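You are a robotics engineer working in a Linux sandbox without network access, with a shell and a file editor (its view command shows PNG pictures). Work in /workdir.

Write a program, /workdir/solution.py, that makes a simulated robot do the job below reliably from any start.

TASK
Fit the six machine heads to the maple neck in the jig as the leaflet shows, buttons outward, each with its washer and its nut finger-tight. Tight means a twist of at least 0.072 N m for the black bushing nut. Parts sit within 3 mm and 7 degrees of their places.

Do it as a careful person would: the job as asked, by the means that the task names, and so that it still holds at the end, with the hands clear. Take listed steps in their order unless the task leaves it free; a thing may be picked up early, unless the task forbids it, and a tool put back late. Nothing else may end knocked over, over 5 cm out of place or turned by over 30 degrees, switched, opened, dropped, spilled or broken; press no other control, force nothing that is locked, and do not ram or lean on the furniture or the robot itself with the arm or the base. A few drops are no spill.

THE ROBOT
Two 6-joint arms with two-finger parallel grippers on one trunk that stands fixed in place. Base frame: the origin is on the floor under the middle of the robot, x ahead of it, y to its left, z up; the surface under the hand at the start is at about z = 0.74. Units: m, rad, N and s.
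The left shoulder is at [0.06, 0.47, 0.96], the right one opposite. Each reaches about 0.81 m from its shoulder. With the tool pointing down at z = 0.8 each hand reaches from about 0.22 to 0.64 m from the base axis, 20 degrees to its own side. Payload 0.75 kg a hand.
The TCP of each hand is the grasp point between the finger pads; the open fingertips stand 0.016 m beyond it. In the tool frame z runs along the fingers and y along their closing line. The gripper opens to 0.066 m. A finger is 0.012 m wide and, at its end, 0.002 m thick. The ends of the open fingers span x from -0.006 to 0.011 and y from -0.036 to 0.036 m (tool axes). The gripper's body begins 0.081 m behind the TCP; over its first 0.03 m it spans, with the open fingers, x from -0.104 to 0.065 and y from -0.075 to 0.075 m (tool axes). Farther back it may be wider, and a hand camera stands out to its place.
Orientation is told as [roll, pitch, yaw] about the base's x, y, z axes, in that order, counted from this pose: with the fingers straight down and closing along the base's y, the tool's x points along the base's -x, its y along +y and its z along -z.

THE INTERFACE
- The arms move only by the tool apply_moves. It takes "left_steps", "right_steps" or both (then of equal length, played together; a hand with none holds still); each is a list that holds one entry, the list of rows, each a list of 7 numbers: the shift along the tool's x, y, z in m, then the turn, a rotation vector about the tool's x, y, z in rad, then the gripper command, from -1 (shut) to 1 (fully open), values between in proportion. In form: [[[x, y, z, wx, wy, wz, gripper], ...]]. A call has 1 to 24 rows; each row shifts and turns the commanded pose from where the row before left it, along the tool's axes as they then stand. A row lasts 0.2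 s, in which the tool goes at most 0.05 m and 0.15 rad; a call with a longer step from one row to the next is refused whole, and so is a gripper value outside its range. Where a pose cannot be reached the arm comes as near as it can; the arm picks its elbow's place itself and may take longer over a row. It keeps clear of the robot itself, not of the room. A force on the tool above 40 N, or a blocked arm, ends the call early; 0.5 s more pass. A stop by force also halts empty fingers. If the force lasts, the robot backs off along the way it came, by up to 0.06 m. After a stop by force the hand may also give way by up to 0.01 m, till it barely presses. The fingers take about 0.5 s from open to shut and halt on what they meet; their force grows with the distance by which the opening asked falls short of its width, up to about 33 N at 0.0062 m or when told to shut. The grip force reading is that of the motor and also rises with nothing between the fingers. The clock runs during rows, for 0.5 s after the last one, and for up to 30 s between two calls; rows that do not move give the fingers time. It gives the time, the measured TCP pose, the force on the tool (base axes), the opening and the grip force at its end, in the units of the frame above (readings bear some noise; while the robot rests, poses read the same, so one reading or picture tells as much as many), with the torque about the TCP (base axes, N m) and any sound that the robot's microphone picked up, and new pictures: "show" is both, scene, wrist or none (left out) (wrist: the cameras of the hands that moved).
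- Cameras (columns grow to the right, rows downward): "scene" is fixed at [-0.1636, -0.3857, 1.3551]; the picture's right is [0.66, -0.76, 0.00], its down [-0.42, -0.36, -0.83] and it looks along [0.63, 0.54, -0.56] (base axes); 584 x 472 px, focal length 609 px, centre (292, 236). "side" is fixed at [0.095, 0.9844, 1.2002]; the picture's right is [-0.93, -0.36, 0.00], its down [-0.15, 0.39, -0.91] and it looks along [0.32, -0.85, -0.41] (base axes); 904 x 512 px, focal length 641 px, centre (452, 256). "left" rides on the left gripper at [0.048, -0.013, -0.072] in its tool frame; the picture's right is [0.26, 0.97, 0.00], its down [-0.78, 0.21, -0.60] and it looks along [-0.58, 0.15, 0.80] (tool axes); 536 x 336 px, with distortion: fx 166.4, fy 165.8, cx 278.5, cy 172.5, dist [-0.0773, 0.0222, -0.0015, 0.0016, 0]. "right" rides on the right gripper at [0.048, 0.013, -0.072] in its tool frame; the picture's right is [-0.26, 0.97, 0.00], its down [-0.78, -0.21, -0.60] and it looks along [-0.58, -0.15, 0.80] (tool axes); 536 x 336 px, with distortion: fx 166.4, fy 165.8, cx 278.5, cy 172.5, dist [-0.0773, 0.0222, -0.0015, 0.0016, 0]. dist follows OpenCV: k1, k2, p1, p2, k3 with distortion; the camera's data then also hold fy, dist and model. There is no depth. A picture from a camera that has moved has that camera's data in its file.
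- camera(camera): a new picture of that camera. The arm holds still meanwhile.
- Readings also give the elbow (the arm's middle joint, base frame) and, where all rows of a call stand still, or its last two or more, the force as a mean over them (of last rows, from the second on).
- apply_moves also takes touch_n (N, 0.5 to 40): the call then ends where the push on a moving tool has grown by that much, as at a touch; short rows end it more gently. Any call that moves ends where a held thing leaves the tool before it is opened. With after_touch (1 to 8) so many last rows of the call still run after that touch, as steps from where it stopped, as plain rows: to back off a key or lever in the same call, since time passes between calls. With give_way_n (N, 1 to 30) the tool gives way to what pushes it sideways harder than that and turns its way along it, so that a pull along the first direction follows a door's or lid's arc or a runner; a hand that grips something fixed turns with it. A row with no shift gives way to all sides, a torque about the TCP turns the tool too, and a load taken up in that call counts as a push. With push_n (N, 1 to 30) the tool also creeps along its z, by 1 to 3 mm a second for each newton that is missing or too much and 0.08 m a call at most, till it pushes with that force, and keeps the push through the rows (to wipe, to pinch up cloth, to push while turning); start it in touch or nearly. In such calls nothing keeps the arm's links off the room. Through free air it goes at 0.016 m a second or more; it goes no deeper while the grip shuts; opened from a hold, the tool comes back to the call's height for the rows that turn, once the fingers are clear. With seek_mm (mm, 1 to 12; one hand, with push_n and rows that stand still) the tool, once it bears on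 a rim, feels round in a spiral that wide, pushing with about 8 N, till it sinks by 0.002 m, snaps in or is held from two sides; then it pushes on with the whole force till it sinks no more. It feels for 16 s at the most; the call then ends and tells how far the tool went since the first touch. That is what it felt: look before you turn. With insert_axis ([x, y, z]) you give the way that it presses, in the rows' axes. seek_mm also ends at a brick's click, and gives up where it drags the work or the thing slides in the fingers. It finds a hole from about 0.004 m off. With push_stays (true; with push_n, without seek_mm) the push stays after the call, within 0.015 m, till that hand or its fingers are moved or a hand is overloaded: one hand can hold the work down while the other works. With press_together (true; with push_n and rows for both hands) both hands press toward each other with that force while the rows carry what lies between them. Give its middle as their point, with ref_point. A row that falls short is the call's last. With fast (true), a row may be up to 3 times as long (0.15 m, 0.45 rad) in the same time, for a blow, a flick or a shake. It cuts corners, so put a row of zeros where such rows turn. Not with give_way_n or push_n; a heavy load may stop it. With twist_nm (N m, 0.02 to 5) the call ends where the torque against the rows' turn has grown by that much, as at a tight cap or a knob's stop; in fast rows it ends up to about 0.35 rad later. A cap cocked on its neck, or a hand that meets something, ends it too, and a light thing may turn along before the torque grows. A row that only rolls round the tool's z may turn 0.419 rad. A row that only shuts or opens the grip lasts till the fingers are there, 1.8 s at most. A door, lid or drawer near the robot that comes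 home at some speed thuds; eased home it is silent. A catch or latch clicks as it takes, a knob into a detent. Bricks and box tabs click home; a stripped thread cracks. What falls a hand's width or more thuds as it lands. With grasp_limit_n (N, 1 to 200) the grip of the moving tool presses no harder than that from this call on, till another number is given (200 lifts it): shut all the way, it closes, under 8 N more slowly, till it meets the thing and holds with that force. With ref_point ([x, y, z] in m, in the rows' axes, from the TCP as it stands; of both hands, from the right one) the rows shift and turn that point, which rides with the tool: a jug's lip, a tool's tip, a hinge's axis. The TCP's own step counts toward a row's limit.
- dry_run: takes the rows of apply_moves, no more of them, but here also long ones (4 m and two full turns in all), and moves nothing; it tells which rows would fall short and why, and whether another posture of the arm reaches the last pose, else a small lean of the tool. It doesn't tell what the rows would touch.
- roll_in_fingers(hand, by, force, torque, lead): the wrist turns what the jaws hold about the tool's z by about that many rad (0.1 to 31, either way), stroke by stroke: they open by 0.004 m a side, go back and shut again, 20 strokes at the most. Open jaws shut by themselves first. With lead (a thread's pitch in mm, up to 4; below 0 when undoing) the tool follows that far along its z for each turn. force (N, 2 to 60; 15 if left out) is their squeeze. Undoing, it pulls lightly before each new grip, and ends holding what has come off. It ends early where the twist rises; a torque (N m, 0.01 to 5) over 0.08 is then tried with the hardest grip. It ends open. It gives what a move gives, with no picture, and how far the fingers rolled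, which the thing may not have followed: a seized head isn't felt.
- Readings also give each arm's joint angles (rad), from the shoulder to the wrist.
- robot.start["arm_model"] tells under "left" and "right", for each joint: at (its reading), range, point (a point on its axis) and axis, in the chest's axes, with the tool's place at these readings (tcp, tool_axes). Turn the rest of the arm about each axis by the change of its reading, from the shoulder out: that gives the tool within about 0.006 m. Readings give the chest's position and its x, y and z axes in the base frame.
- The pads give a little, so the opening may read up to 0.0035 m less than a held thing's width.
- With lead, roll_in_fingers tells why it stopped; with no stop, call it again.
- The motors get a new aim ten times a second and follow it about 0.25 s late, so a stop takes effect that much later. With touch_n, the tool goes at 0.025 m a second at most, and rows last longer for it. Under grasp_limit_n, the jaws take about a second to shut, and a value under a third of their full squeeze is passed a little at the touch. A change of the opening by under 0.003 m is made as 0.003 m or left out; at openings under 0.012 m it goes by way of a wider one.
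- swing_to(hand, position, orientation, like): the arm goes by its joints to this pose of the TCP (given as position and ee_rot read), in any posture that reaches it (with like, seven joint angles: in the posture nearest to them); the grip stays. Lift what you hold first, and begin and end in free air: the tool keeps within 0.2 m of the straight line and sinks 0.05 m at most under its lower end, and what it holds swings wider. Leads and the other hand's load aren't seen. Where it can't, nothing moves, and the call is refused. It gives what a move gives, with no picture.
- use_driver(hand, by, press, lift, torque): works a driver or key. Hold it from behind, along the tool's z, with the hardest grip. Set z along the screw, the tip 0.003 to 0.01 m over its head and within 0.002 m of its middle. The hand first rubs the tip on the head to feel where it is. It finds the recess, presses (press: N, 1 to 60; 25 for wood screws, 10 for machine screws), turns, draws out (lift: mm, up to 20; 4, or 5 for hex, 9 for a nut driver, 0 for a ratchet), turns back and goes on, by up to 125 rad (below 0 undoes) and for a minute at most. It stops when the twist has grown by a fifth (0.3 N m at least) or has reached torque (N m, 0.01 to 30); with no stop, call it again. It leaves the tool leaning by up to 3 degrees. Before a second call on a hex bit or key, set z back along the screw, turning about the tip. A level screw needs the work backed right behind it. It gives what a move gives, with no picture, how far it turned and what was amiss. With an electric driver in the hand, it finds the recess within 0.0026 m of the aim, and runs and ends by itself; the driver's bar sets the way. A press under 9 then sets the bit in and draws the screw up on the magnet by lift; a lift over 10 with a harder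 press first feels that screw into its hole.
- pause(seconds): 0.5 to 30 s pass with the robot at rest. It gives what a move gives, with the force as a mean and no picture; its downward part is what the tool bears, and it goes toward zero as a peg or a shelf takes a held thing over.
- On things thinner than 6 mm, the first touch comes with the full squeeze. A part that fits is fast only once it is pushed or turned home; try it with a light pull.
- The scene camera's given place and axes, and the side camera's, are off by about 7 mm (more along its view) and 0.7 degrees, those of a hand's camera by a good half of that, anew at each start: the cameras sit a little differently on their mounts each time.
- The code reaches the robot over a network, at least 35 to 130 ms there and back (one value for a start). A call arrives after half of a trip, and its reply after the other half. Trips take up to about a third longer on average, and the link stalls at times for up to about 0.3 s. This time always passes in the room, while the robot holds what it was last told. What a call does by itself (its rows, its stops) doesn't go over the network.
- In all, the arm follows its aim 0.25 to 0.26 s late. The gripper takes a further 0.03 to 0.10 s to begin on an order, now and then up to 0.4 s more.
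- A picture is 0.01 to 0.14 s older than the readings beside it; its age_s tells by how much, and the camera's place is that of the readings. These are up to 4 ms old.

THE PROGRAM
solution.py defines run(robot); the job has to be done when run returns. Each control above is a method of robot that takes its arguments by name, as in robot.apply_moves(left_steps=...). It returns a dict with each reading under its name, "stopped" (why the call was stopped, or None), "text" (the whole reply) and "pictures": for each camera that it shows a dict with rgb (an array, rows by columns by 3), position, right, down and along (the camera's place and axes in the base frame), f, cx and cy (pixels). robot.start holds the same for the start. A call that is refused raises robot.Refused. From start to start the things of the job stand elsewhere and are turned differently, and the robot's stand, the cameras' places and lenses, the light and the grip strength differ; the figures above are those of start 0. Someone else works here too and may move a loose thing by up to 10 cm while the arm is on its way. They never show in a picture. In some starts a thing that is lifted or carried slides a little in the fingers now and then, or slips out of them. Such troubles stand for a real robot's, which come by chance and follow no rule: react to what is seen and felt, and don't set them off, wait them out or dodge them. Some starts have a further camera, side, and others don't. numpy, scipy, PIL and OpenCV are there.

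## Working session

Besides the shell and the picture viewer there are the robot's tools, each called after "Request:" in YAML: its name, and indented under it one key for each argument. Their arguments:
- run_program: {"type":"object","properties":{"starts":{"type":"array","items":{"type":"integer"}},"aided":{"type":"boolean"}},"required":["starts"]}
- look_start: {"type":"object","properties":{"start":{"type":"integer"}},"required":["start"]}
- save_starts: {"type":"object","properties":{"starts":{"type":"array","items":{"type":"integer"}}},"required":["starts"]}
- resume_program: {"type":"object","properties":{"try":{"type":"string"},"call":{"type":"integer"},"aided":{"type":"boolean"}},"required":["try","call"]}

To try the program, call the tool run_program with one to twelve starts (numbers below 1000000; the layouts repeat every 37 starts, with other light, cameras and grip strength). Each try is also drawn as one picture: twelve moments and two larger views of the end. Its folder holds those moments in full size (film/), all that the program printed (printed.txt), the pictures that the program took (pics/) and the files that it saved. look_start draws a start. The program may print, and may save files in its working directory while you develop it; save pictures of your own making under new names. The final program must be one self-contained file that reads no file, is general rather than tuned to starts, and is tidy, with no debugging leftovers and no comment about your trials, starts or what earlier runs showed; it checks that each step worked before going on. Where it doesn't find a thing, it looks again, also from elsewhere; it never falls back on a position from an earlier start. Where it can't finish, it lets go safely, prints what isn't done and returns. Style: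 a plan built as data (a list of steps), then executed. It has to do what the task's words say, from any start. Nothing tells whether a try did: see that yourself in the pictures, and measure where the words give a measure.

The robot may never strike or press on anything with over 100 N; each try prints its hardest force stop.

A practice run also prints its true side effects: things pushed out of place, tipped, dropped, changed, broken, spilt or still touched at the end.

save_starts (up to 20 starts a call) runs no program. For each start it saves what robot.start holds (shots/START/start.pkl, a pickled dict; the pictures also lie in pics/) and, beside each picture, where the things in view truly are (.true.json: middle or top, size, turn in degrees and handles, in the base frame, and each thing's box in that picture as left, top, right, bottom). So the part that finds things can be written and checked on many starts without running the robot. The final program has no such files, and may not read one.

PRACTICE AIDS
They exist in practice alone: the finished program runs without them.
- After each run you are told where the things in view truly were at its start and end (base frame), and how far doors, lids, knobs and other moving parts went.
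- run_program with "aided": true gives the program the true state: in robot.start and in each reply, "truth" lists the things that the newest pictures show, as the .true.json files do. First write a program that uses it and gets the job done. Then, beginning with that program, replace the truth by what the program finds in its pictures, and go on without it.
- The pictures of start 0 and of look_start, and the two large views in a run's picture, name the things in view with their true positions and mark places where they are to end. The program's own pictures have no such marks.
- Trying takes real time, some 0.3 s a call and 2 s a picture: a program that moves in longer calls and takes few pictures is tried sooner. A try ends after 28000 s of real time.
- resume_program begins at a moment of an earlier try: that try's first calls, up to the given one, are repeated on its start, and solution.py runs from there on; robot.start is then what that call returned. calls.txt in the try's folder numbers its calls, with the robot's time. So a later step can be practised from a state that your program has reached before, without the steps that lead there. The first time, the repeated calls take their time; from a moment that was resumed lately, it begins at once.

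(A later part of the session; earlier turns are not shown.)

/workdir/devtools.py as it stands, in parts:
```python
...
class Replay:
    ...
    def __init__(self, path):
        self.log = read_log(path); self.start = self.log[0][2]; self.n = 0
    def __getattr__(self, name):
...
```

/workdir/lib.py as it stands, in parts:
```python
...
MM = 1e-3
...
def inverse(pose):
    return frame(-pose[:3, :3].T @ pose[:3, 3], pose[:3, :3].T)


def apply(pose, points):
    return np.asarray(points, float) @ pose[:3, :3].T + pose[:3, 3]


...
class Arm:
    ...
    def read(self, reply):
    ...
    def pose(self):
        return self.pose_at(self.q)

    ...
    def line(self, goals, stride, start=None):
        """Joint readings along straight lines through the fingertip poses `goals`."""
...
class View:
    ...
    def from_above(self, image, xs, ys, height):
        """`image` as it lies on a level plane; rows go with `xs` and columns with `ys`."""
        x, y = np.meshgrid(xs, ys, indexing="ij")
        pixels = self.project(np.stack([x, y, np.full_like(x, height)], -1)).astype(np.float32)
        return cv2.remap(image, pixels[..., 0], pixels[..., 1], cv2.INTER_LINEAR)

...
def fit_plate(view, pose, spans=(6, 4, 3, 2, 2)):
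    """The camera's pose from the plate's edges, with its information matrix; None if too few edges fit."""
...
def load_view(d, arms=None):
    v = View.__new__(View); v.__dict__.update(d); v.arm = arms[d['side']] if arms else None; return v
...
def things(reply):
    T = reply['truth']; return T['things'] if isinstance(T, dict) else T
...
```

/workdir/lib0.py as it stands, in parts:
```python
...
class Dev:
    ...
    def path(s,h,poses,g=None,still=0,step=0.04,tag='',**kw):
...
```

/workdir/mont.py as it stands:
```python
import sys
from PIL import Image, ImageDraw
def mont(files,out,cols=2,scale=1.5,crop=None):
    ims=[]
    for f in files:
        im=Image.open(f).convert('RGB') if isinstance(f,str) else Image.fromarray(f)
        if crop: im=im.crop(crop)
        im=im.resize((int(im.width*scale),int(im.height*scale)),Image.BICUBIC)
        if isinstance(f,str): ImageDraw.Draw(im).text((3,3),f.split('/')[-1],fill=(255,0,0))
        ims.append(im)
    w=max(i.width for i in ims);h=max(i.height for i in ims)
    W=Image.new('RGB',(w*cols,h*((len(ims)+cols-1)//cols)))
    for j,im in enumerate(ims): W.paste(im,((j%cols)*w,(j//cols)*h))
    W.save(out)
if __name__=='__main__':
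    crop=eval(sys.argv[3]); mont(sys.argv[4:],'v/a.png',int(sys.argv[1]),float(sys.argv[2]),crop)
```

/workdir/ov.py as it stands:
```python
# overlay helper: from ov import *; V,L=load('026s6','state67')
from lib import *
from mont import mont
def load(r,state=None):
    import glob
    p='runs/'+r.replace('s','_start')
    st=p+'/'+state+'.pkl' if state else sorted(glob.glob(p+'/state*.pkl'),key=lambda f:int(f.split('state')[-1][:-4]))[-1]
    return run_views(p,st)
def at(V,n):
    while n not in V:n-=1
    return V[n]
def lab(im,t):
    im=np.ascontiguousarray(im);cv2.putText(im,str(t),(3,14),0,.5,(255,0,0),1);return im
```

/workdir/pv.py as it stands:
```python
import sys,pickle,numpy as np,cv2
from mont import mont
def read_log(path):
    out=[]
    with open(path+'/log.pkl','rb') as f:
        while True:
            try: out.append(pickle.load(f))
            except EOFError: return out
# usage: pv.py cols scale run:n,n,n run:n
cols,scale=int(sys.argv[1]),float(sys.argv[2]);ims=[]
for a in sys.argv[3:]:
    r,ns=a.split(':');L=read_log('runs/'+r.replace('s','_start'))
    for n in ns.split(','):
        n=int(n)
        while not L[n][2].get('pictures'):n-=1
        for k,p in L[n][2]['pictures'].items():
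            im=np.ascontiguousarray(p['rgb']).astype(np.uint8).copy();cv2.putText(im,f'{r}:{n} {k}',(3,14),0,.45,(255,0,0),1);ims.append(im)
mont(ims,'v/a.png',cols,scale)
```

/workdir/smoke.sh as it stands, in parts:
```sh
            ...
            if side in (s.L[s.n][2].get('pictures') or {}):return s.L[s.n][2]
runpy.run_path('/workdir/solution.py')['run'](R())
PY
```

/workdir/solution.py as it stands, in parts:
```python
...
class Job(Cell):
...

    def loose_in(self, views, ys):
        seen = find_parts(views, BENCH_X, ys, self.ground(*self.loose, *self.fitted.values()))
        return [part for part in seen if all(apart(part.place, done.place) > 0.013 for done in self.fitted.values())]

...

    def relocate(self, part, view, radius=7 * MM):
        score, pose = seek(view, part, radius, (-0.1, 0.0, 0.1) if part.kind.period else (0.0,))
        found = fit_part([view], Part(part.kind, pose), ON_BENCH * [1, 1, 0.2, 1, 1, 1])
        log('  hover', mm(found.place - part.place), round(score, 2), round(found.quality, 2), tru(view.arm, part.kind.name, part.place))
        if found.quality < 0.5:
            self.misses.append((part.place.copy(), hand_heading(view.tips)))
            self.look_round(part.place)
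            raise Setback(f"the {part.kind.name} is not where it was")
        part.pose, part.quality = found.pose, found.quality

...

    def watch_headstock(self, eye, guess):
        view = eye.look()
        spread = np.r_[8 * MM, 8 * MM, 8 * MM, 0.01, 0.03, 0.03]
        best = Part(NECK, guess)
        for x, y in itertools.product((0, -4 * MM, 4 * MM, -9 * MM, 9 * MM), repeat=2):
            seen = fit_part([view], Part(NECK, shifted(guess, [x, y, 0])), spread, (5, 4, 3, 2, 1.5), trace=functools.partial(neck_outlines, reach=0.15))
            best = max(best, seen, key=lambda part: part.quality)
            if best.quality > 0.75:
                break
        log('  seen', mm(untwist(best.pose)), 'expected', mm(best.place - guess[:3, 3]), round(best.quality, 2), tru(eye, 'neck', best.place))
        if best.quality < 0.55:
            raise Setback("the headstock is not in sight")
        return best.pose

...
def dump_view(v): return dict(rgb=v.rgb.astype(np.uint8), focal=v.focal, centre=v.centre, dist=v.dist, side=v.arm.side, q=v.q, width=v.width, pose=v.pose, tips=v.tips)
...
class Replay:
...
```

View /workdir/v/a.png

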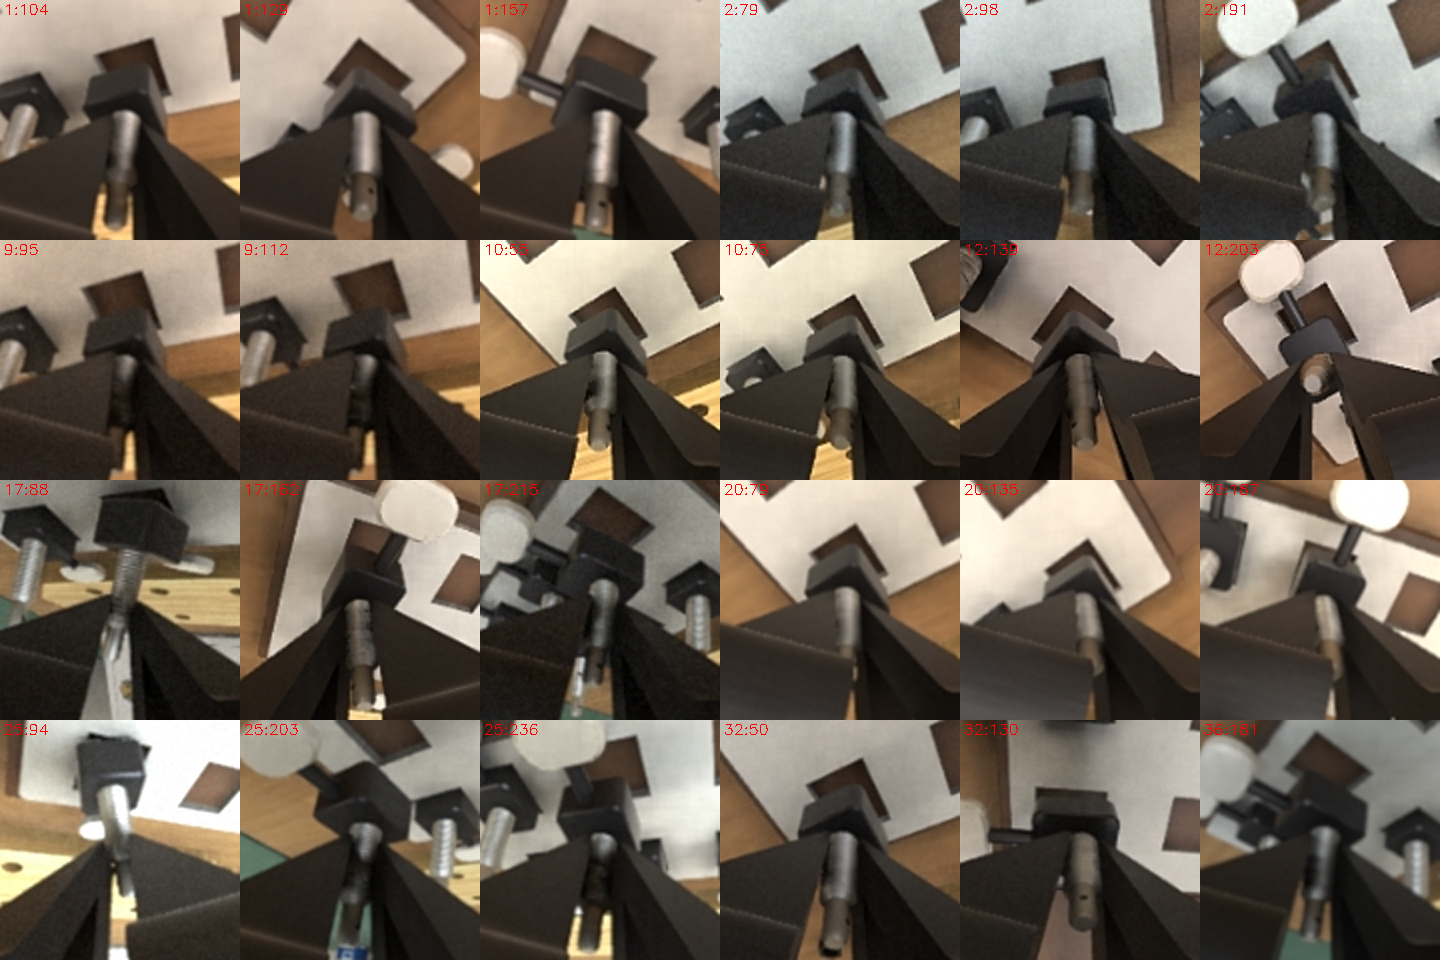

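```bash
cd /workdir && sed -n '/== lay the neck/,/== fit washer 3/p' runs/026_start17/printed.txt | sed 's/np.float64//g' | cut -c1-165; grep -B22 -m1 'posts do not enter' runs/026_start20/printed.txt | cut -c1-150 | tail -12
```

```text
[229] == lay the neck over the posts 508
[231] neck 0.75 [117.6, -18.0, -0.3, -2.4, -4.3, 40.6] 1.0
[231] hold 0.52 0.52 0 9
[234] hover [3.4, 0.0, -0.4, 0.8, -0.2, -5.7] 0.79
[238] gripped 52.9 [-0.9, 1.2, -2.3]
[239]   carried [-2.3, 1.1, -4.6] [5.3, 7.9, 7.3] [-0.3  5.3  2.5] 9 52.9 None
[240]   carried [0.7, -3.2, 1.2] [2.6, -0.2, -7.1] [0.5 4.6 2.1] 8 52.9 None
[241]   carried [-1.4, -2.2, -3.4] [-4.5, 5.7, -3.3] [0.7 5.1 2.4] 9 52.9 None
[242]   carried [2.4, -1.5, -0.2] [3.3, -3.4, -9.1] [ 0.4  4.2 -0.1] 15 52.9 None
[243]   carried [-0.5, -0.2, -0.2] [2.8, 1.2, -1.9] [ 0.5 -0.1 -0.5] 2 52.9 None
[248] neck 0.7 [89.6, 118.5, 5.6, 40.0, 71.9, 225.8] 1.0
[248] hold 0.42 0.17 20 0
[249] hover [0.4, 1.9, 1.1, -0.8, 0.8, -7.1] 0.94
[253] gripped 44.3 [1.1, -0.1, -1.3]
[256]   carried [1.3, 0.3, -0.9] [4.4, 3.3, 3.2] [-0.3  4.6 -0. ] 24 44.3 None
[257]   carried [2.9, 0.8, 8.4] [1.8, -23.7, -4.4] [-0.4 -0.3  0.4] 5 0.0 stopped in row 6 (left hand): the held thing left the tool; the commanded pose is now the m
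lay the neck over the posts: the neck did not follow
[263] neck 0.7 [85.0, 118.6, 5.7, 39.2, 80.1, 203.4] 0.99
[263] hold 0.45 0.17 20 3
[264] hover [0.3, 1.6, 1.3, -0.8, 1.1, -5.5] 0.96
[268] gripped 44.3 [1.7, 0.5, -0.5]
[271]   carried [-0.2, 0.4, -0.9] [1.5, 4.3, 0.9] [-0.2  4.8 -0. ] 23 43.9 None
[272]   carried [1.4, 2.5, -1.2] [7.4, 3.9, 6.0] [-0.2  5.3  0.1] 22 43.9 None
[273]   seen [97.9, 123.8, 74.8, -108.6, 3.9, 235.9] expected [1.4, 1.0, 1.3] 1.0 ([43.4, 359.1, 61.7], -77.0, 7)
[274]   carried [0.5, -0.4, 0.5] [4.5, -6.0, -1.4] [ 0.   4.6 -0.1] 16 43.9 None
[275]   seen [-1.6, 118.3, 75.2, -114.8, 8.5, -4.1] expected [-1.8, -1.4, -0.5] 0.99 ([-1.6, 361.1, 60.7], -90.0, 7)
[276]   carried [-2.1, 2.0, -1.6] [-3.4, 3.7, 0.7] [-0.3  0.6  2.4] 17 43.9 None
[277]   seen [-0.2, 1.6, 72.8, -85.5, 8.1, 6.5] expected [1.7, -0.4, -2.2] 0.95 ([-2.6, 245.1, 65.7], -90.0, 5)
[278]   carried [2.1, 0.4, 2.1] [-4.9, -2.2, 4.5] [-0.5  0.2 -0.2] 3 43.9 None
[283]   seen [-1.6, -0.3, 69.6, -78.1, 6.4, 3.2] expected [-0.4, 0.1, 2.0] 0.93 ([-2.6, 244.1, 63.7], -90.0, 5)
[284]   carried [0.0, -1.2, -1.4] [0.5, 2.1, -1.9] [-0.1  0.2  1.3] 9 43.9 None
[289]   seen [0.5, -0.1, 67.2, -74.1, -1.6, 5.2] expected [-0.2, 0.2, -1.3] 0.94 ([-0.6, 244.1, 62.7], -90.0, 4)
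[290]   carried [0.2, -0.2, 0.9] [1.0, -1.1, 0.9] [-0.   0.1  0.9] 7 43.9 None
[291]   seen [0.3, -0.4, 66.9, -73.2, -2.2, 5.3] expected [-0.0, -0.2, 0.2] 0.92 ([-1.6, 244.1, 61.7], -90.0, 4)
[292]   carried [1.2, -0.2, 4.0] [-8.2, -6.3, 2.5] [-0.6 -0.3  0.8] 8 43.9 None
[293]   seen [2.0, -0.6, 61.3, -63.0, -3.3, 5.4] expected [0.4, -0.5, -0.1] 0.91 ([-0.6, 243.1, 58.7], -90.0, 4)
[293]   shake 0.056
[295]   seen [-0.3, -1.3, 59.5, -61.5, -8.6, 1.4] expected [0.2, 0.3, 1.5] 0.87 ([-1.6, 243.1, 57.7], -90.0, 4)
[296]   carried [0.3, -0.6, 2.6] [-7.3, -2.9, 0.2] [0.4 0.9 2.6] 17 43.9 None
[297]   seen [0.4, -0.4, 52.4, -49.6, -2.8, 2.8] expected [0.1, 0.1, -1.4] 0.84 ([-1.6, 243.1, 53.7], -90.0, 3)
[298]   carried [0.6, -0.7, 3.8] [-6.0, -2.3, 2.4] [ 0.2 -0.2  2.1] 18 43.9 None
[299]   seen [0.9, -0.5, 45.2, -35.7, -1.8, 3.4] expected [-0.1, 0.2, 0.4] 0.83 ([-0.6, 243.1, 49.7], -90.0, 2)
[299]   shake 0.04
[301]   seen [0.2, -1.8, 42.9, -31.4, -5.2, -3.9] expected [0.1, -0.3, 1.3] 0.82 ([0.4, 242.1, 48.7], -90.0, 2)
[302]   carried [4.6, -2.6, 12.5] [-14.1, -15.7, -2.7] [-0.2 -3.8 -0. ] 17 43.9 None
[303]   seen [3.7, -2.9, 46.7, -37.1, -7.9, -8.3] expected [-0.6, -0.3, 1.8] 0.85 ([4.4, 241.1, 50.7], -90.0, 2)
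[303]   shake 0.03
[305]   seen [-0.0, -2.6, 41.3, -29.1, -10.4, -21.9] expected [-0.7, 0.1, 2.4] 0.79 ([4.4, 241.1, 47.7], -91.0, 2)
[305]   shake 0.03
[307]   seen [1.0, -1.9, 30.8, -10.0, -14.0, -12.2] expected [-0.2, -0.3, 0.4] 0.77 ([2.4, 242.1, 41.7], -90.0, 1)
[308]   carried [0.6, -1.6, 3.8] [-4.3, -3.1, -1.8] [0.  0.2 1.9] 15 43.6 None
[309]   seen [0.7, -1.6, 26.1, -1.9, -5.0, -13.2] expected [0.4, 0.0, 0.6] 0.73 ([3.4, 242.1, 38.7], -91.0, 0)
[312] == align the neck 662
[320] aligned? [1.0, -0.9, 25.2, -5.2, -6.9, -15.1] [4.6, 239.1, 24.0] 0.69 ([3.4, 242.1, 37.7], -91.0, 0)
[320] hold 0.15 0.4 0 0
[321] hover [-0.1, -0.3, 0.1, 1.5, -0.1, 2.6] 0.75
[325] gripped 49.0 [-0.7, -0.4, -1.3]
[338] aligned? [0.1, -1.0, 24.7, -4.2, -8.1, 4.1] [-0.9, 239.0, 23.7] 0.58 ([-2.6, 242.1, 37.7], -90.0, 0)
[338] == fit washer 1 734
[338] carry washer 1.1 right 24 52 -15 [-123.8, 62.9, -0.8] [22.0, -42.0, 38.0]
[341]   hover [-1.8, -1.7, 0.0] 0.97 1.0 ([-126.7, 65.2, 0.7], 85.0, 0)
[347]   touch [-0.0, 0.6, -0.5] [ 0.3 -4.3 -0.9]
[347]   near [0.3, 0.4, -0.6] 0.98
[348]   gripped 15.5 [5.0, 1.7, -0.0]
fit washer 1: the right arm was stopped on its way: stopped in row 13 (right hand): the held thing left the tool; the commanded pose is now the measured one
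[350] LOST washer [27.1, -42.1, 75.0]
[354] looked round [27.1, -42.1, 75.0] [0, 1, 0] []
[354] carry washer 1.2 right 18 38 0 [-66.5, -119.9, -0.2] [22.0, -42.0, 38.0]
[356]   hover [-0.1, -0.0, 0.0] 0.98 1.0 ([-67.7, -115.8, 0.7], 69.0, 0)
[362]   touch [1.2, -0.1, -0.7] [-0.1 -2.7 -0.1]
[362]   near [0.6, 0.2, -0.7] 1.0
[363]   gripped 15.8 [4.7, 2.1, 0.1]
[365]   in hand [-2.1, -0.0, -0.1] [ 0. -3.  0.] 0.81 15.8 [25.1, -42.9, 75.7] ([24.3, -38.9, 76.7], 57.0, 1)
[369]   over [0.1, 0.1, 56.5] [-0.1 -2.  -1.2]
[375]   centred [1.3, 0.8, 56.5] [0.2 2.9 0.6] 15.8
[378]   on post washer [0.3, 0.1, 38.0] 4 0.46 ([22.3, -37.9, 44.7], 55.0, 34)
[386]   pressed [2.3, 1.3, 45.5] [0.1 0.8 1.2]
[389]   on post washer [0.2, -1.1, 38.0] 2 0.78 ([21.3, -38.9, 39.7], 63.0, 0)
[389] == fit washer 2 820
[389] carry washer 1.6 right 30 52 -15 [-98.7, 107.1, 0.0] [22.0, 0.0, 38.0]
[391]   hover [-0.4, -0.0, 0.0] 0.94 1.0 ([-99.7, 111.2, 0.7], 118.0, 0)
[396]   touch [0.3, 1.2, -0.6] [ 0.2 -2.   0.6]
[397]   touch [0.4, 1.3, -0.5] [ 0.5 -4.4 -1.8]
[397]   near [0.5, 0.4, -0.6] 1.0
[398]   gripped 15.5 [5.6, 4.3, -0.3]
[400]   in hand [0.1, 0.0, 0.0] [ 0.  8. -0.] 0.77 15.5 [25.2, -2.7, 74.3] ([25.3, 2.1, 75.7], 103.0, 1)
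[404]   over [-0.1, -0.1, 55.2] [ 0.  -2.2 -1.4]
[404]   centred [-0.1, -0.1, 55.2] [ 0.  -2.2 -1.4] 15.5
[407]   on post washer [0.1, -0.4, 38.0] 1 0.5 ([22.3, 4.1, 44.7], 105.0, 35)
[417]   pressed [-1.4, -1.1, 39.8] [-0.5  2.2  0.1]
[420]   on post washer [0.4, -0.8, 38.1] 0 0.92 ([21.3, 3.1, 39.7], 99.0, 0)
[420] == fit washer 3 866
[443]   seen [0.0, 0.2, 44.1, -33.1, -1.1, -0.1] expected [0.2, 0.4, -2.9] 0.9 ([-1.2, 244.3, 48.6], -90.0, 2)
[444]   carried [-0.0, -0.3, -1.3] [-1.2, 1.8, 0.7] [-0.3 -0.1  2. ] 10 41.7 None
[445]   seen [0.5, -0.3, 37.6, -23.5, 2.7, 0.5] expected [0.4, 0.0, -1.3] 0.76 ([-0.2, 243.3, 44.6], -90.0, 1)
[446]   carried [0.6, -0.7, -0.0] [-3.3, -1.9, 1.1] [-0.2 -0.5  0.7] 5 41.7 None
[447]   seen [0.8, -0.8, 30.4, -5.7, -6.9, -0.0] expected [0.0, -0.1, -0.1] 0.76 ([-0.2, 242.3, 40.6], -90.0, 1)
[448]   carried [1.6, -2.3, 6.4] [-9.4, -14.2, -6.3] [-0.9 -5.3  0.3] 19 41.7 None
[449]   seen [1.4, -2.2, 29.9, -0.3, -27.8, -4.9] expected [0.9, 0.1, 0.9] 0.81 ([0.8, 241.3, 40.6], -90.0, 1)
[449]   shake 0.021
[451]   seen [0.7, -2.1, 29.4, -2.9, -47.0, -13.5] expected [0.4, 0.3, -0.1] 0.8 ([2.8, 241.3, 40.6], -91.0, 3)
[451]   shake 0.021
[453]   seen [1.0, -2.5, 29.8, -3.2, -35.3, -15.5] expected [-0.1, 0.1, -0.1] 0.82 ([2.8, 241.3, 40.6], -91.0, 1)
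lay the neck over the posts: the posts do not enter the holes
```

```bash
cd /workdir && cat src/i_posts.py src/j_run.py
```

```text
    # Washers and nuts.

    def post_costs(self, kind, index, height):
        """For each arm, the cost of each tilt and heading of the hand with a part `height` up the post."""
        ground = self.ground(*[self.fitted.get((each.name, index)) for each in (HEAD, WASHER, NUT)])
        return {arm: grip_costs(arm, kind, POSTS[index] + height * UP, ground) for arm in self.arms}

    def slip_over(self, pose):
        """Pass the held ring over the post at `pose` and centre it there, clear above the threaded sleeve."""
        arm = self.hand[0]
        self.bring(shifted(pose, (POST_TOP + 16 * MM) * UP))
        for _ in range(3):
            arm.move(self.holding_at(pose, POST_TOP + 6 * MM), stride=0.004)
            arm.settle(self.holding_at(pose, POST_TOP + 5 * MM), across=0.8 * MM, height=2.5 * MM, turn=1.5 * DEG, tries=6)
            arm.move(self.holding_at(pose, ROUND_POST + MM), stride=0.003, free=False)
            log('  over', mm((self.carried() - pose)[:3, 3]), np.round(arm.efforts(), 1))
            arm.settle(self.holding_at(pose, ROUND_POST), across=0.45 * MM, turn=1.0 * DEG, tries=6)
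            log('  centred', mm((self.carried() - pose)[:3, 3]), np.round(arm.efforts(), 1), mm(arm.width))
            if self.holds() and self.carried()[2, 3] < POST_TOP - 2 * MM:
                return
            arm.move(self.holding_at(pose, POST_TOP + 16 * MM), stride=0.004)
            self.inspect(arm.look())
        raise Setback("the post does not go through the hole")

    def seen_on_post(self, view, kind, index, height, doubt=0.3 * MM):
        """The part as the view shows it about `height` up the post."""
        shaft = [prism(ring(4.5), height / MM + kind.height / MM, 47.5) + POSTS[index], prism(ring(3.0), 47.5, 59) + POSTS[index]]
        spread = np.r_[0.7 * MM, 0.7 * MM, doubt, 0.02, 0.02, 0.3]
        tries = [fit_part([view], Part(kind, frame(POSTS[index] + height * UP, rot_z(yaw))), spread, (2, 1.5, 1), hidden_by=shaft * (kind is WASHER))
                 for yaw in ((0.0, 0.35, 0.7) if kind is NUT else (0.0,))]
        part = max(tries, key=lambda part: part.quality)
        log('  on post', kind.name, mm(part.place - POSTS[index]), round(part.yaw / DEG), round(part.quality, 2), tru(view.arm, kind.name, part.place))
        return part

    def press_washer(self, index):
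        """Work a washer that hangs on the sleeve's shoulder down with the half-shut fingers; gives the arm and how low they came."""
        costs = self.post_costs(NUT, index, NUT_SEAT + MM)
        arm = min(self.arms, key=lambda arm: costs[arm].min())
        i, j = np.unravel_index(costs[arm].argmin(), costs[arm].shape)
        pose = grip_pose(NUT, POSTS[index], HEADINGS[j], TILTS[i])
        arm.opening = 12.5 * MM
        self.travel(arm, shifted(pose, (POST_TOP + 5 * MM) * UP), height=0.07)
        arm.move(shifted(pose, ROUND_POST * UP), stride=0.003)
        arm.settle(shifted(pose, ROUND_POST * UP), across=0.6 * MM, height=2.5 * MM, turn=2 * DEG, tries=6)
        arm.move(shifted(pose, (NUT_SEAT + 3 * MM) * UP), stride=0.002, free=False)
        arm.move(*[shifted(pose, 1.5 * MM * along(t) + (NUT_SEAT + MM) * UP) for t in np.linspace(0, 4 * np.pi, 16)], shifted(pose, NUT_SEAT * UP), free=False)
        height = (arm.pose - pose)[2, 3]
        log('  pressed', mm((arm.pose - pose)[:3, 3]), np.round(arm.efforts(), 1))
        arm.move(shifted(pose, ROUND_POST * UP), stride=0.003, free=False)
        arm.opening = GRIPS[WASHER.name].opening
        return arm, height

    def fit_washer(self, index):
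        seat, arm, height = frame(POSTS[index] + WASHER_SEAT * UP), None, np.inf
        if (WASHER.name, index) not in self.fitted:
            axes = self.fetch(WASHER, seat, self.post_costs(WASHER, index, THREAD_START))
            arm = self.hand[0]
            self.slip_over(frame(POSTS[index], axes))
            self.fitted[WASHER.name, index] = self.let_go(seat)
        for _ in range(3):
            if arm:
                self.rise(arm, 0.075)
                if self.seen_on_post(arm.look(), WASHER, index, WASHER_SEAT).quality > (0.7 if height > NUT_SEAT + 2 * MM else 0.5):
                    return
            arm, height = self.press_washer(index)
        if self.seen_on_post(self.look_at(seat[:3, 3], 0.13), WASHER, index, WASHER_SEAT).quality < 0.5:
            del self.fitted[WASHER.name, index]
            raise Setback("the washer does not lie on the headstock")

    def start_nut(self, index):
        """Set a nut on the sleeve and turn it until a light pull shows that the thread has it."""
        poses = self.post_costs(NUT, index, THREAD_START - 2 * MM)
        strokes = {arm: np.array([stroke_costs(costs, steps) + 6 / steps for steps in START_STEPS]) for arm, costs in poses.items()}
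        axes = self.fetch(NUT, frame(POSTS[index] + NUT_SEAT * UP), {arm: costs.min(0) for arm, costs in strokes.items()})
        arm, first = self.hand[0], frame(POSTS[index], axes)
        hand = self.holding_at(first)
        stroke = START_STEPS[strokes[arm][:, tilt_index(hand), np.abs(wrap(HEADINGS - hand_heading(hand))).argmin()].argmin()] * HEADINGS[1]
        way = [first @ frame(axes=rot_z(-turn)) for turn in np.linspace(0, stroke, 2 + int(stroke / 0.08))]
        self.slip_over(first)
        arm.grip(0.0, force=200)
        where = lambda: (mm((self.carried() - first)[:3, 3]), np.round(arm.efforts(), 1), mm(arm.width))
        for radius in np.array([0, 1.2, 2.0, 1.2]) * MM:
            arm.move(self.holding_at(first, THREAD_START - 2.5 * MM), stride=0.002, free=False)
            if radius:
                arm.move(*[self.holding_at(shifted(first, radius * (1 - t / 16) * along(t)), THREAD_START - 2.5 * MM) for t in np.linspace(0, 4 * np.pi, 16)], free=False)
            log('  down', *where())
            arm.move(*[self.holding_at(pose, THREAD_START - 2.5 * MM) for pose in way], free=False)
            log('  turned', round(stroke / DEG), *where())
            low = arm.pose[2, 3]
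            arm.move(self.holding_at(way[-1], THREAD_START + 4.5 * MM), stride=0.002, free=False)
            log('  pulled', *where())
            if arm.pose[2, 3] - low < 2.8 * MM and self.carried()[2, 3] < THREAD_START + 3 * MM:
                arm.move(self.holding_at(way[-1], THREAD_START), stride=0.002, free=False)
                self.fitted[NUT.name, index] = self.let_go(shifted(way[-1], (THREAD_START - stroke * LEAD) * UP))
                return
            arm.move(*[self.holding_at(pose, THREAD_START + 5 * MM) for pose in way[::-1]])
            arm.settle(self.holding_at(first, THREAD_START + 5 * MM), across=0.45 * MM, tries=5)
        raise Setback("the thread does not take the nut")

    def tighten_nut(self, index):
        """Turn the nut down stroke by stroke, until the fingers begin to ride over its corners."""
        post, nut, step = POSTS[index] + TURNING_HEIGHT * UP, self.fitted[NUT.name, index], HEADINGS[1]
        price, arm, steps, i, j = cheapest([(costs.min(), arm, steps, *np.unravel_index(costs.argmin(), costs.shape))
                                            for arm, poses in self.post_costs(NUT, index, TURNING_HEIGHT).items()
                                            for steps in STROKE_STEPS for costs in [stroke_costs(poses, steps) + 16 / steps]])
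        log('strokes', round(price, 1), arm.side, steps * 7.5, round(TILTS[i] / DEG), round(HEADINGS[j] / DEG))
        if price == np.inf:
            raise Setback("the nut is out of reach")

        def at(turn):
            return grip_pose(NUT, post, HEADINGS[j] - turn, TILTS[i])

        def sweep(start, end):
            return [at(turn) for turn in np.linspace(start, end, 2 + int(abs(end - start) / 0.099))[1:]]

        arm.opening = NUT_OPENING
        self.travel(arm, shifted(at(0.0), 0.025 * UP), height=0.068)
        arm.move(at(0.0), stride=0.004)
        here, tight = 0.0, False
        for _ in range(int(8 * 2 * np.pi / (steps * step))):
            start = (HEADINGS[j] - nut.yaw + step) % NUT.period - step
            start = max(0.0, start) if start < (steps - 2) * step else 0.0
            arm.move(*sweep(here, start), free=False)
            miss = mm((arm.pose - at(start))[:3, 3])
            arm.settle(at(start), across=1.5 * MM, height=1.5 * MM, turn=2 * DEG, tries=4)
            miss2 = mm((arm.pose - at(start))[:3, 3])
            widths, here = [arm.grip(0.0, force=TIGHTENING_GRIP)], start
            free_run = start + (nut.place[2] - NUT_SEAT - 0.45 * MM) / LEAD
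            ends = np.linspace(start, steps * step, 1 + max(1, round(steps - start / step)))[1:]
            for end in ends[(ends > free_run) | (ends == ends[-1])]:
                arm.move(*sweep(here, end), free=False)
                widths, here = widths + [arm.width], end
                if widths[-1] > min(widths) + 0.55 * MM:
                    tight = 12 * MM < min(widths) < 13.7 * MM
                    break
            log(f'  {(THREAD_START - nut.place[2]) * 1000:.2f}', round(start / DEG), round(here / DEG), miss, miss2, mm((arm.pose - at(here))[:3, 3]), mm(widths)[:1], mm(widths)[1:][-4:], arm.reply[arm.side + '_torque'][2], arm.reply['stopped'] or '')
            arm.grip(NUT_OPENING)
            nut.pose = nut.pose @ frame((start - here) * LEAD * UP, rot_z(start - here))
            if tight:
                break
        self.rise(arm, 0.075)
        view = arm.look()
        low, high = (self.seen_on_post(view, NUT, index, height, 1.5 * MM) for height in (NUT_SEAT, NUT_SEAT + 4.5 * MM))
        seen = max(low, high, key=lambda part: part.quality)
        if not tight or seen.quality > 0.6 and seen.place[2] > NUT_SEAT + 2 * MM:
            nut.pose = seen.pose if seen.quality > 0.6 else nut.pose
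            raise Setback("the nut is not tight on its washer")


# ------------------------------------------------------------------------------------------------ the plan

Step = namedtuple("Step", "what action arguments", defaults=((),))
PLACES = range(len(POSTS))
PLAN = [Step("find the jig", Job.find_jig),
        Step("calibrate the arms on the jig", Job.calibrate),
        Step("find the parts", Job.survey),
        *[Step(f"seat machine head {k + 1}", Job.seat_head, (k,)) for k in PLACES],
        Step("lay the neck over the posts", Job.lower_neck),
        Step("align the neck", Job.align_neck),
        *[Step(f"fit washer {k + 1}", Job.fit_washer, (k,)) for k in PLACES],
        *[Step(f"{verb} nut {k + 1}", action, (k,)) for k in PLACES for verb, action in (("start", Job.start_nut), ("tighten", Job.tighten_nut))]]
ATTEMPTS = 6


def attempt(job, what, action, *arguments):
    """Tells whether the action went through."""
    try:
        action(job, *arguments)
    except (Setback, job.robot.Refused) as trouble:
        print(f"{what}: {trouble}")
        return False
    return True


def carry_out(job, step):
    for _ in range(ATTEMPTS):
        if attempt(job, step.what, step.action, *step.arguments):
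            return True
        if not any(attempt(job, "recover", Job.recover) for _ in range(2)):
            break
    return False


def run(robot):
    job = Job(robot)
    undone = list(itertools.dropwhile(lambda step: carry_out(job, step), PLAN))
    attempt(job, "stand clear", Job.stand_clear)
    print("Not done: " + ", ".join(step.what for step in undone) if undone else "All six machine heads are fitted.")
```

```bash
cd /workdir && cat > t25.py <<'E'
from ov import *
import sys
# print when things move (by truth), for things not held: t25.py run word [n0 n1]
L=read_log('runs/'+sys.argv[1].replace('s','_start'));word=sys.argv[2];n0,n1=(int(sys.argv[3]),int(sys.argv[4])) if len(sys.argv)>3 else (0,1e9)
known=[]
for n,(name,kw,r) in enumerate(L):
    if not r.get('pictures') or n>n1:continue
    for t in things(r):
        if word in t['name']:
            c=np.array(t['centre'])
            if not any(np.linalg.norm(c-k)<0.0025 for k in known):
                known.append(c)
                if n>=n0:print(n,t['name'],t['centre'],t['yaw'],t['tilt'])
E
python3 t25.py 026s17 head 229 600; python3 pv.py 3 .9 026s17:248,263,275,277,289,309
```

```text
263 black machine head [0.619, -0.009, 0.77] -81.0 47
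303 black machine head [0.527, -0.004, 0.778] 89.0 6
303 black machine head [0.526, -0.046, 0.778] 89.0 5
305 black machine head [0.619, -0.01, 0.773] -80.0 39
307 black machine head [0.638, -0.012, 0.767] -74.0 26
```

View /workdir/v/a.png

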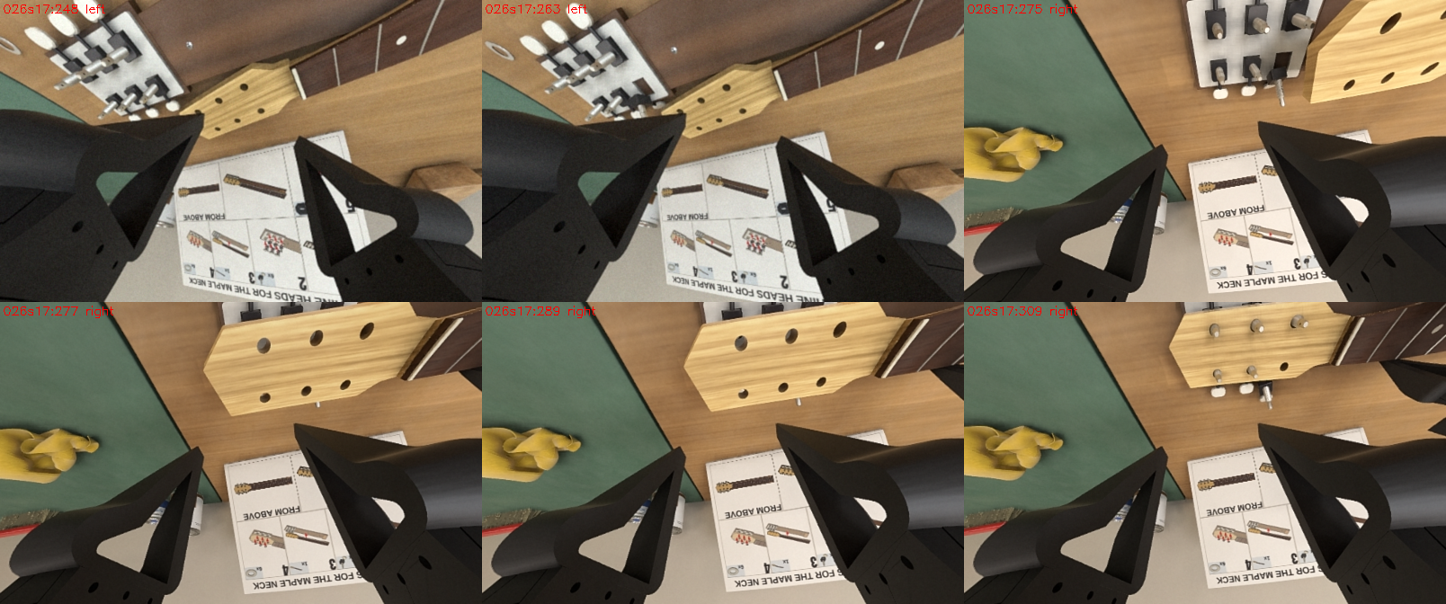

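```bash
cd /workdir && cat > t26.py <<'E'
from ov import *
ims=[]
for s,n in ((1,46),(9,41),(32,38)):
    V=[load_view(d) for d in pickle.load(open(f'runs/026_start{s}/views{n}.pkl','rb'))]
    xs,ys=np.arange(-0.26,0.3,1*MM),np.arange(-0.25,0.9,1*MM)
    X,Y=np.meshgrid(xs,ys,indexing='ij');P=np.stack([X,Y,0*X],-1);best=np.zeros(X.shape);out=np.zeros(X.shape+(3,),np.uint8)
    for v in V:
        ray=v.pose[:3,3]-P;m=ray[...,2]/(ray**2).sum(-1)*(v.from_above(v.clear,xs,ys,0)>0)*((-ray)@v.pose[:3,2]>0.02)
        im=v.from_above(v.rgb,xs,ys,0);k=m>best;out[k]=im[k];best[k]=m[k]
    out=np.ascontiguousarray(out)
    for y in (0,.2,.4,.6,.7,.8):cv2.putText(out,str(y),(int((y+.25)*1000),12),0,.4,(255,0,0));cv2.line(out,(int((y+.25)*1000),0),(int((y+.25)*1000),20),(255,0,0))
    ims.append(out[:450])
mont(ims,'v/a.png',1,1)
E
python3 t26.py
```

```text
(no output)
```

View /workdir/v/a.png

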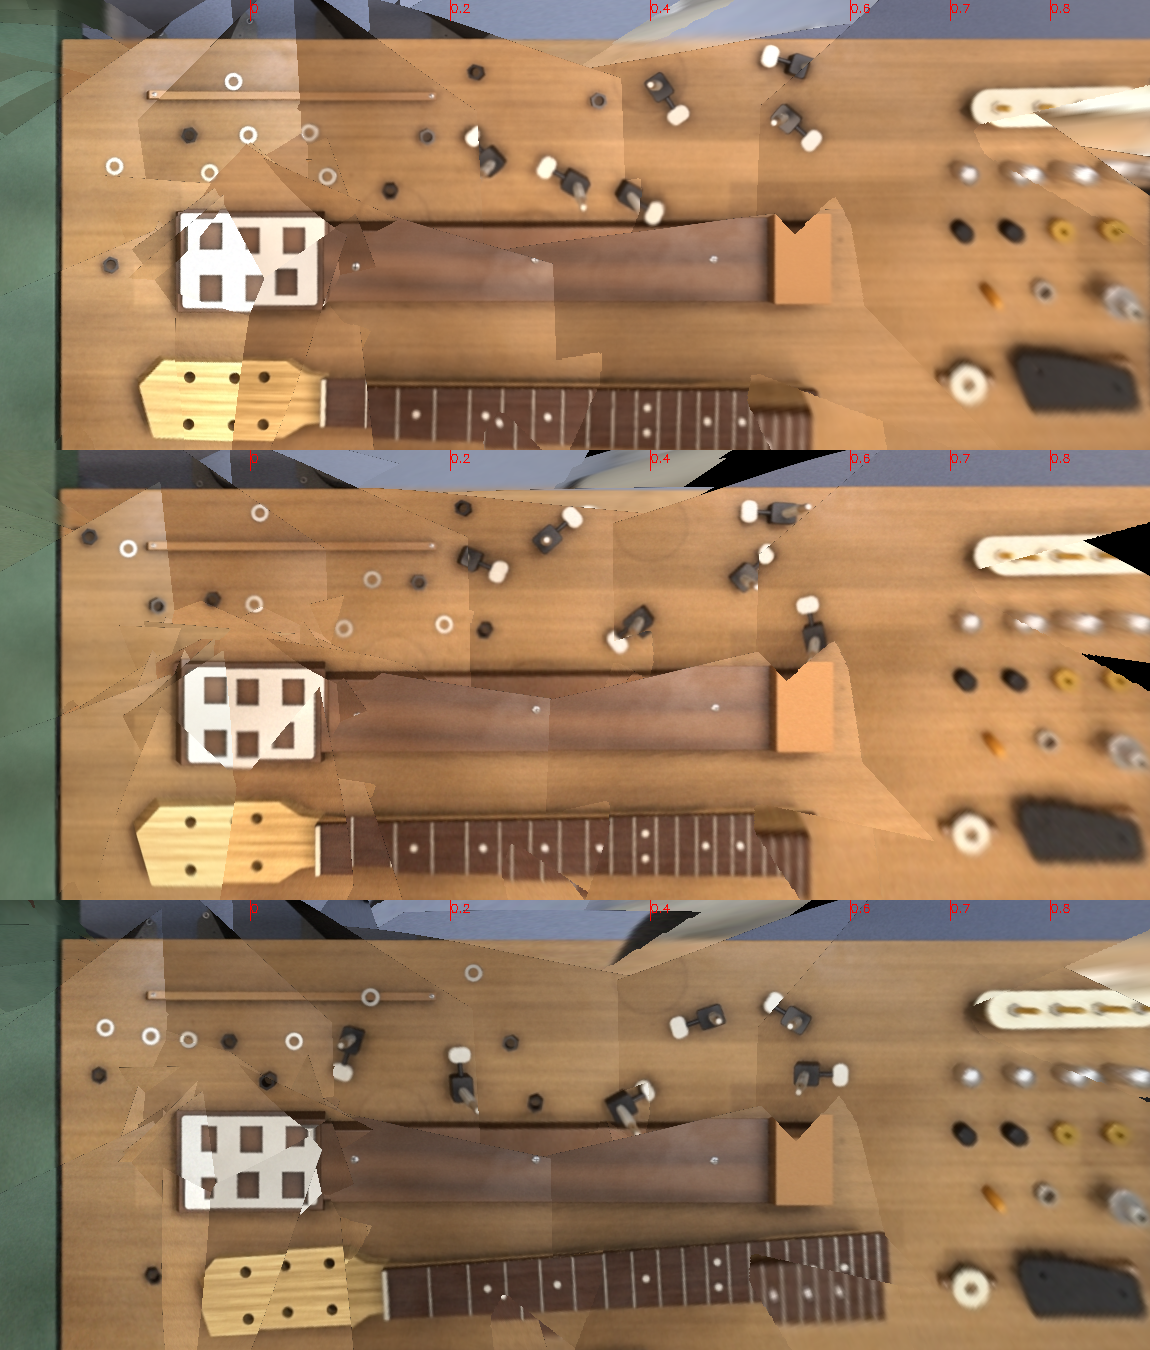

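```bash
cd /workdir && cat > t27.py <<'E'
from ov import *
import re
for s in (1,2,6,7,9,10,12,17,20,25,32,36):
    V,L=load(f'026s{s}');out=[]
    txt=open(f'runs/026_start{s}/printed.txt').read().split('== lay')[0]
    for m in re.finditer(r'\[(\d+)\] +in hand .*?\] \S+ \S+ \[(.*?)\]',txt):
        n=int(m[1]);p=np.array(eval(m[2]))*MM
        if abs(p[0])>0.04:continue
        v=V[n];fit=fit_plate(v,v.pose,(4,3,2,2))
        if not fit:out.append(f'{n}:-');continue
        C=fit[0]@inverse(v.pose);d=apply(C,p)-p
        out.append(f"{n}{v.arm.side[0]}:({d[0]*1e3:.1f},{d[1]*1e3:.1f},{d[2]*1e3:.1f})")
    print(s,' '.join(out))
E
python3 t27.py
```

```text
1 83l:(-0.2,-0.0,-0.0) 104l:(-0.4,-0.2,0.0) 129l:(-0.2,-0.1,-0.2) 157l:(-0.4,-0.1,-0.2) 178l:(-0.3,0.1,0.1) 201l:(-0.1,-0.2,-1.8)
2 52l:(0.2,0.1,-0.2) 79l:(-0.0,0.3,-0.1) 98l:(0.0,0.1,-0.0) 111l:(0.0,0.1,-0.0) 133l:(0.1,0.2,0.0) 148l:(-0.1,0.1,0.0) 167l:(0.1,0.3,-0.1) 191l:(0.0,0.0,-0.2) 214l:(0.1,0.2,-0.4)
6 76r:(0.2,0.1,0.0) 85r:(0.1,0.1,0.0) 109r:(0.3,-0.0,0.4) 120r:(0.1,0.0,-0.1) 141r:(0.2,0.2,0.2) 153r:(0.4,0.2,-0.1)
7 69r:(0.1,0.0,-0.1) 110r:(0.1,-0.0,0.1)
9 70l:(-0.5,-0.2,-0.2) 95l:(-0.2,-0.3,-0.3) 112l:(-0.3,-0.2,-0.2) 151l:(-0.5,-0.3,0.1) 168l:(-0.3,-0.4,-0.3) 211l:(-0.8,-0.1,0.1) 228l:(-0.5,-0.5,-0.2)
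10 55l:(-0.0,-0.5,-0.3) 75l:(0.2,-0.3,0.0) 92l:(-0.0,-0.3,-0.1) 115l:(-0.1,-0.1,-0.0) 127l:(0.0,-0.2,0.1) 152l:(-0.1,-0.3,-0.3) 178l:(0.1,-0.2,-0.1) 204l:(0.1,-0.2,-0.0) 230l:(-0.1,-0.1,0.1) 243l:(-0.2,-0.0,-0.2) 262l:(0.0,-0.1,-0.2)
12 76r:(-0.1,0.0,-0.4) 95r:(-0.2,0.0,-0.1) 139r:(-0.2,0.2,0.0) 163l:(0.2,-0.1,0.2) 203r:(0.1,-0.2,-0.1) 220r:(0.2,-0.2,-0.3) 249l:(0.0,-0.2,0.1) 271l:(-0.1,-0.3,-0.1)
17 68r:(-0.0,-0.0,-0.1) 88l:(0.4,0.1,-0.3) 118l:(0.1,0.0,0.0) 162r:(-0.3,-0.4,0.1) 190l:(0.4,0.0,-0.3) 215l:(0.4,-0.2,-0.4)
20 79l:(0.1,-0.0,-0.4) 107l:(0.1,-0.4,-0.3) 135l:(0.0,-0.2,-0.1) 161l:(0.3,-0.1,-0.1) 187l:(0.5,-0.1,-0.4) 198l:(0.2,-0.3,-0.2) 227r:(0.1,0.2,-0.2) 246r:(-0.1,-0.0,-0.2) 262r:(0.0,0.1,0.1) 281r:(0.0,0.1,-0.1) 299r:(0.0,0.2,0.1) 328l:(0.5,-0.2,-0.4)
25 66l:(0.8,-0.3,0.3) 94r:(-0.4,-0.0,-0.1) 111r:(-0.2,0.2,-0.3) 144l:(0.5,0.0,0.3) 155l:(0.5,-0.0,-0.0) 174l:(0.3,-0.3,0.1) 203l:(0.5,-0.2,0.2) 214l:(0.5,-0.2,0.1) 236l:(0.7,-0.2,0.5) 250l:(0.4,-0.2,-0.2) 277l:(0.3,-0.2,0.3) 294l:(0.3,-0.2,0.1) 316l:(0.4,0.1,-0.2)
32 50l:(0.0,0.1,-0.2) 79l:(0.1,-0.1,-0.1) 107l:(-0.0,0.1,-0.2) 130l:(-0.1,0.1,-0.2) 144l:(-0.2,0.2,0.2) 165l:(-0.0,0.1,-0.0) 177l:(-0.2,0.1,-0.1) 201l:(0.2,0.1,-0.1) 223l:(-0.1,0.1,-0.1)
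36 77l:(-0.2,0.0,-0.3) 97l:(-0.0,-0.1,-0.2) 125l:(0.2,-0.3,-0.5) 153l:(-0.2,0.1,-0.2) 181l:(-0.3,-0.1,-0.5) 198l:(-0.1,0.2,-0.3) 218l:(0.3,-0.3,-0.2)
```

```bash
cd /workdir
cat > dumpall.py <<'E'
import sys,os,io,contextlib,pickle,importlib.util,copy
run=sys.argv[1];p=os.path.abspath('runs/'+run.replace('s','_start'))
spec=importlib.util.spec_from_file_location('sol',p+'/solution.py');S=importlib.util.module_from_spec(spec);sys.modules['sol']=S;spec.loader.exec_module(S)
D=[];R=S.Replay(p);os.makedirs('/tmp/rp',exist_ok=True);os.chdir('/tmp/rp')
def hook(name,f):
    old=getattr(S.Job,name)
    def new(self,*a,**k):
        f(self,*a,**k);return old(self,*a,**k)
    setattr(S.Job,name,new)
hook('inspect',lambda j,v,*a,**k:D.append(('inspect',R.n,j.hand[1].kind.name,S.dump_view(v),j.hand[2].copy())))
hook('relocate',lambda j,p,v,*a,**k:D.append(('hover',R.n,p.kind.name,S.dump_view(v),p.pose.copy())))
hook('seen_on_post',lambda j,v,kind,i,h,*a,**k:D.append(('post',R.n,kind.name,S.dump_view(v),i,h)))
hook('watch_headstock',lambda j,e,g,*a,**k:D.append(('watch',R.n+1,None,None,g.copy())))
hook('loose_in',lambda j,views,ys,*a,**k:D.append(('loose',R.n,None,[S.dump_view(v) for v in views],{k:p.pose for k,p in j.fitted.items()},j.neck and j.neck.pose)))
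with contextlib.redirect_stdout(io.StringIO()) as o:
    try:S.run(R)
    except BaseException as e:print(e)
pickle.dump(D,open(f'/workdir/v/d_{run}.pkl','wb'));print(run,R.n,len(R.log),len(D))
E
export OMP_NUM_THREADS=1; time (echo 1 2 6 7 9 10 12 17 20 25 32 36 | tr ' ' '\n' | xargs -P2 -I{} python3 dumpall.py 026s{}); df -h /workdir | tail -1
```

```text
026s2 0 372 0
026s1 0 353 0
026s6 0 177 0
026s7 0 199 0
026s9 0 261 0
026s10 0 413 0
026s12 0 420 0
026s17 0 581 0
026s20 0 514 0
026s25 0 472 0
026s36 0 315 0
026s32 0 484 0
/dev/vda        252G  4.4G   77G   6% /
real	0m4.463s
user	0m6.695s
sys	0m1.492s
```

```bash
cd /workdir && sed -i 's/^pickle.dump(D/if R.n<5:print(o.getvalue()[:1500])\npickle.dump(D/' dumpall.py && python3 dumpall.py 026s7 | cut -c1-200; cat smoke.sh
```

```text
Traceback (most recent call last):
  File "/workdir/runs/026_start7/solution.py", line 1949, in run
    try:_run(record(robot))
        ~~~~^^^^^^^^^^^^^^^
  File "/workdir/runs/026_start7/solution.py", line 1848, in run
    undone = list(itertools.dropwhile(lambda step: carry_out(job, step), PLAN))
  File "/workdir/runs/026_start7/solution.py", line 1848, in <lambda>
    undone = list(itertools.dropwhile(lambda step: carry_out(job, step), PLAN))
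                                                   ~~~~~~~~~^^^^^^^^^^^
  File "/workdir/runs/026_start7/solution.py", line 1946, in carry_out
    log('==',step.what,round(ROBOT[0].last['t']));ok=co(job,step)
                             ~~~~~~~~~~~~~^^^^^
TypeError: 'function' object is not subscriptable
[0] cpu 1
                                                                                                                                                                                                        
026s7 0 199 0
#!/bin/bash
# plays the logged replies of a run's beginning into solution.py
mkdir -p /tmp/smoke; cd /tmp/smoke; python3 - <<PY
import runpy,pickle
def read_log(path):
    out=[]
    with open(path+'/log.pkl','rb') as f:
        while len(out)<${2:-70}:
            try: out.append(pickle.load(f))
            except EOFError: break
    return out
class R:
    class Refused(Exception):pass
    def __init__(s):s.L=read_log('/workdir/runs/${1:-010_start0}');s.start=s.L[0][2];s.n=0
    def apply_moves(s,**kw):
        s.k=getattr(s,'k',0)+1
        if s.k>400:raise SystemExit('enough')
        if not kw.get('show'):return dict(s.L[s.n][2],stopped=None)
        side='left' if 'left_steps' in kw else 'right'
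        while True:
            s.n+=1
            if s.n>=len(s.L):raise SystemExit('end of log')
            if side in (s.L[s.n][2].get('pictures') or {}):return s.L[s.n][2]
runpy.run_path('/workdir/solution.py')['run'](R())
PY
```

```bash
cd /workdir && sed -i 's/self.start = self.log\[0\]\[2\]; self.n = 0/self.last = self.start = self.log[0][2]; self.n = 0/' devtools.py && sed -i 's/R=S.Replay(p);/R=S.Replay(p);R.last=R.start;/' dumpall.py && export OMP_NUM_THREADS=1; time (echo 1 2 6 7 9 10 12 17 20 25 32 36 | tr ' ' '\n' | xargs -P2 -I{} python3 dumpall.py 026s{} | cut -c1-200)
```

```text
026s2 371 372 23
026s1 352 353 21
026s6 176 177 16
026s7 198 199 14
026s9 260 261 19
026s10 412 413 26
026s12 419 420 28
026s17 580 581 58
026s20 513 514 45
026s25 471 472 46
026s36 314 315 27
026s32 483 484 37
real	5m57.367s
user	9m18.431s
sys	1m1.819s
```

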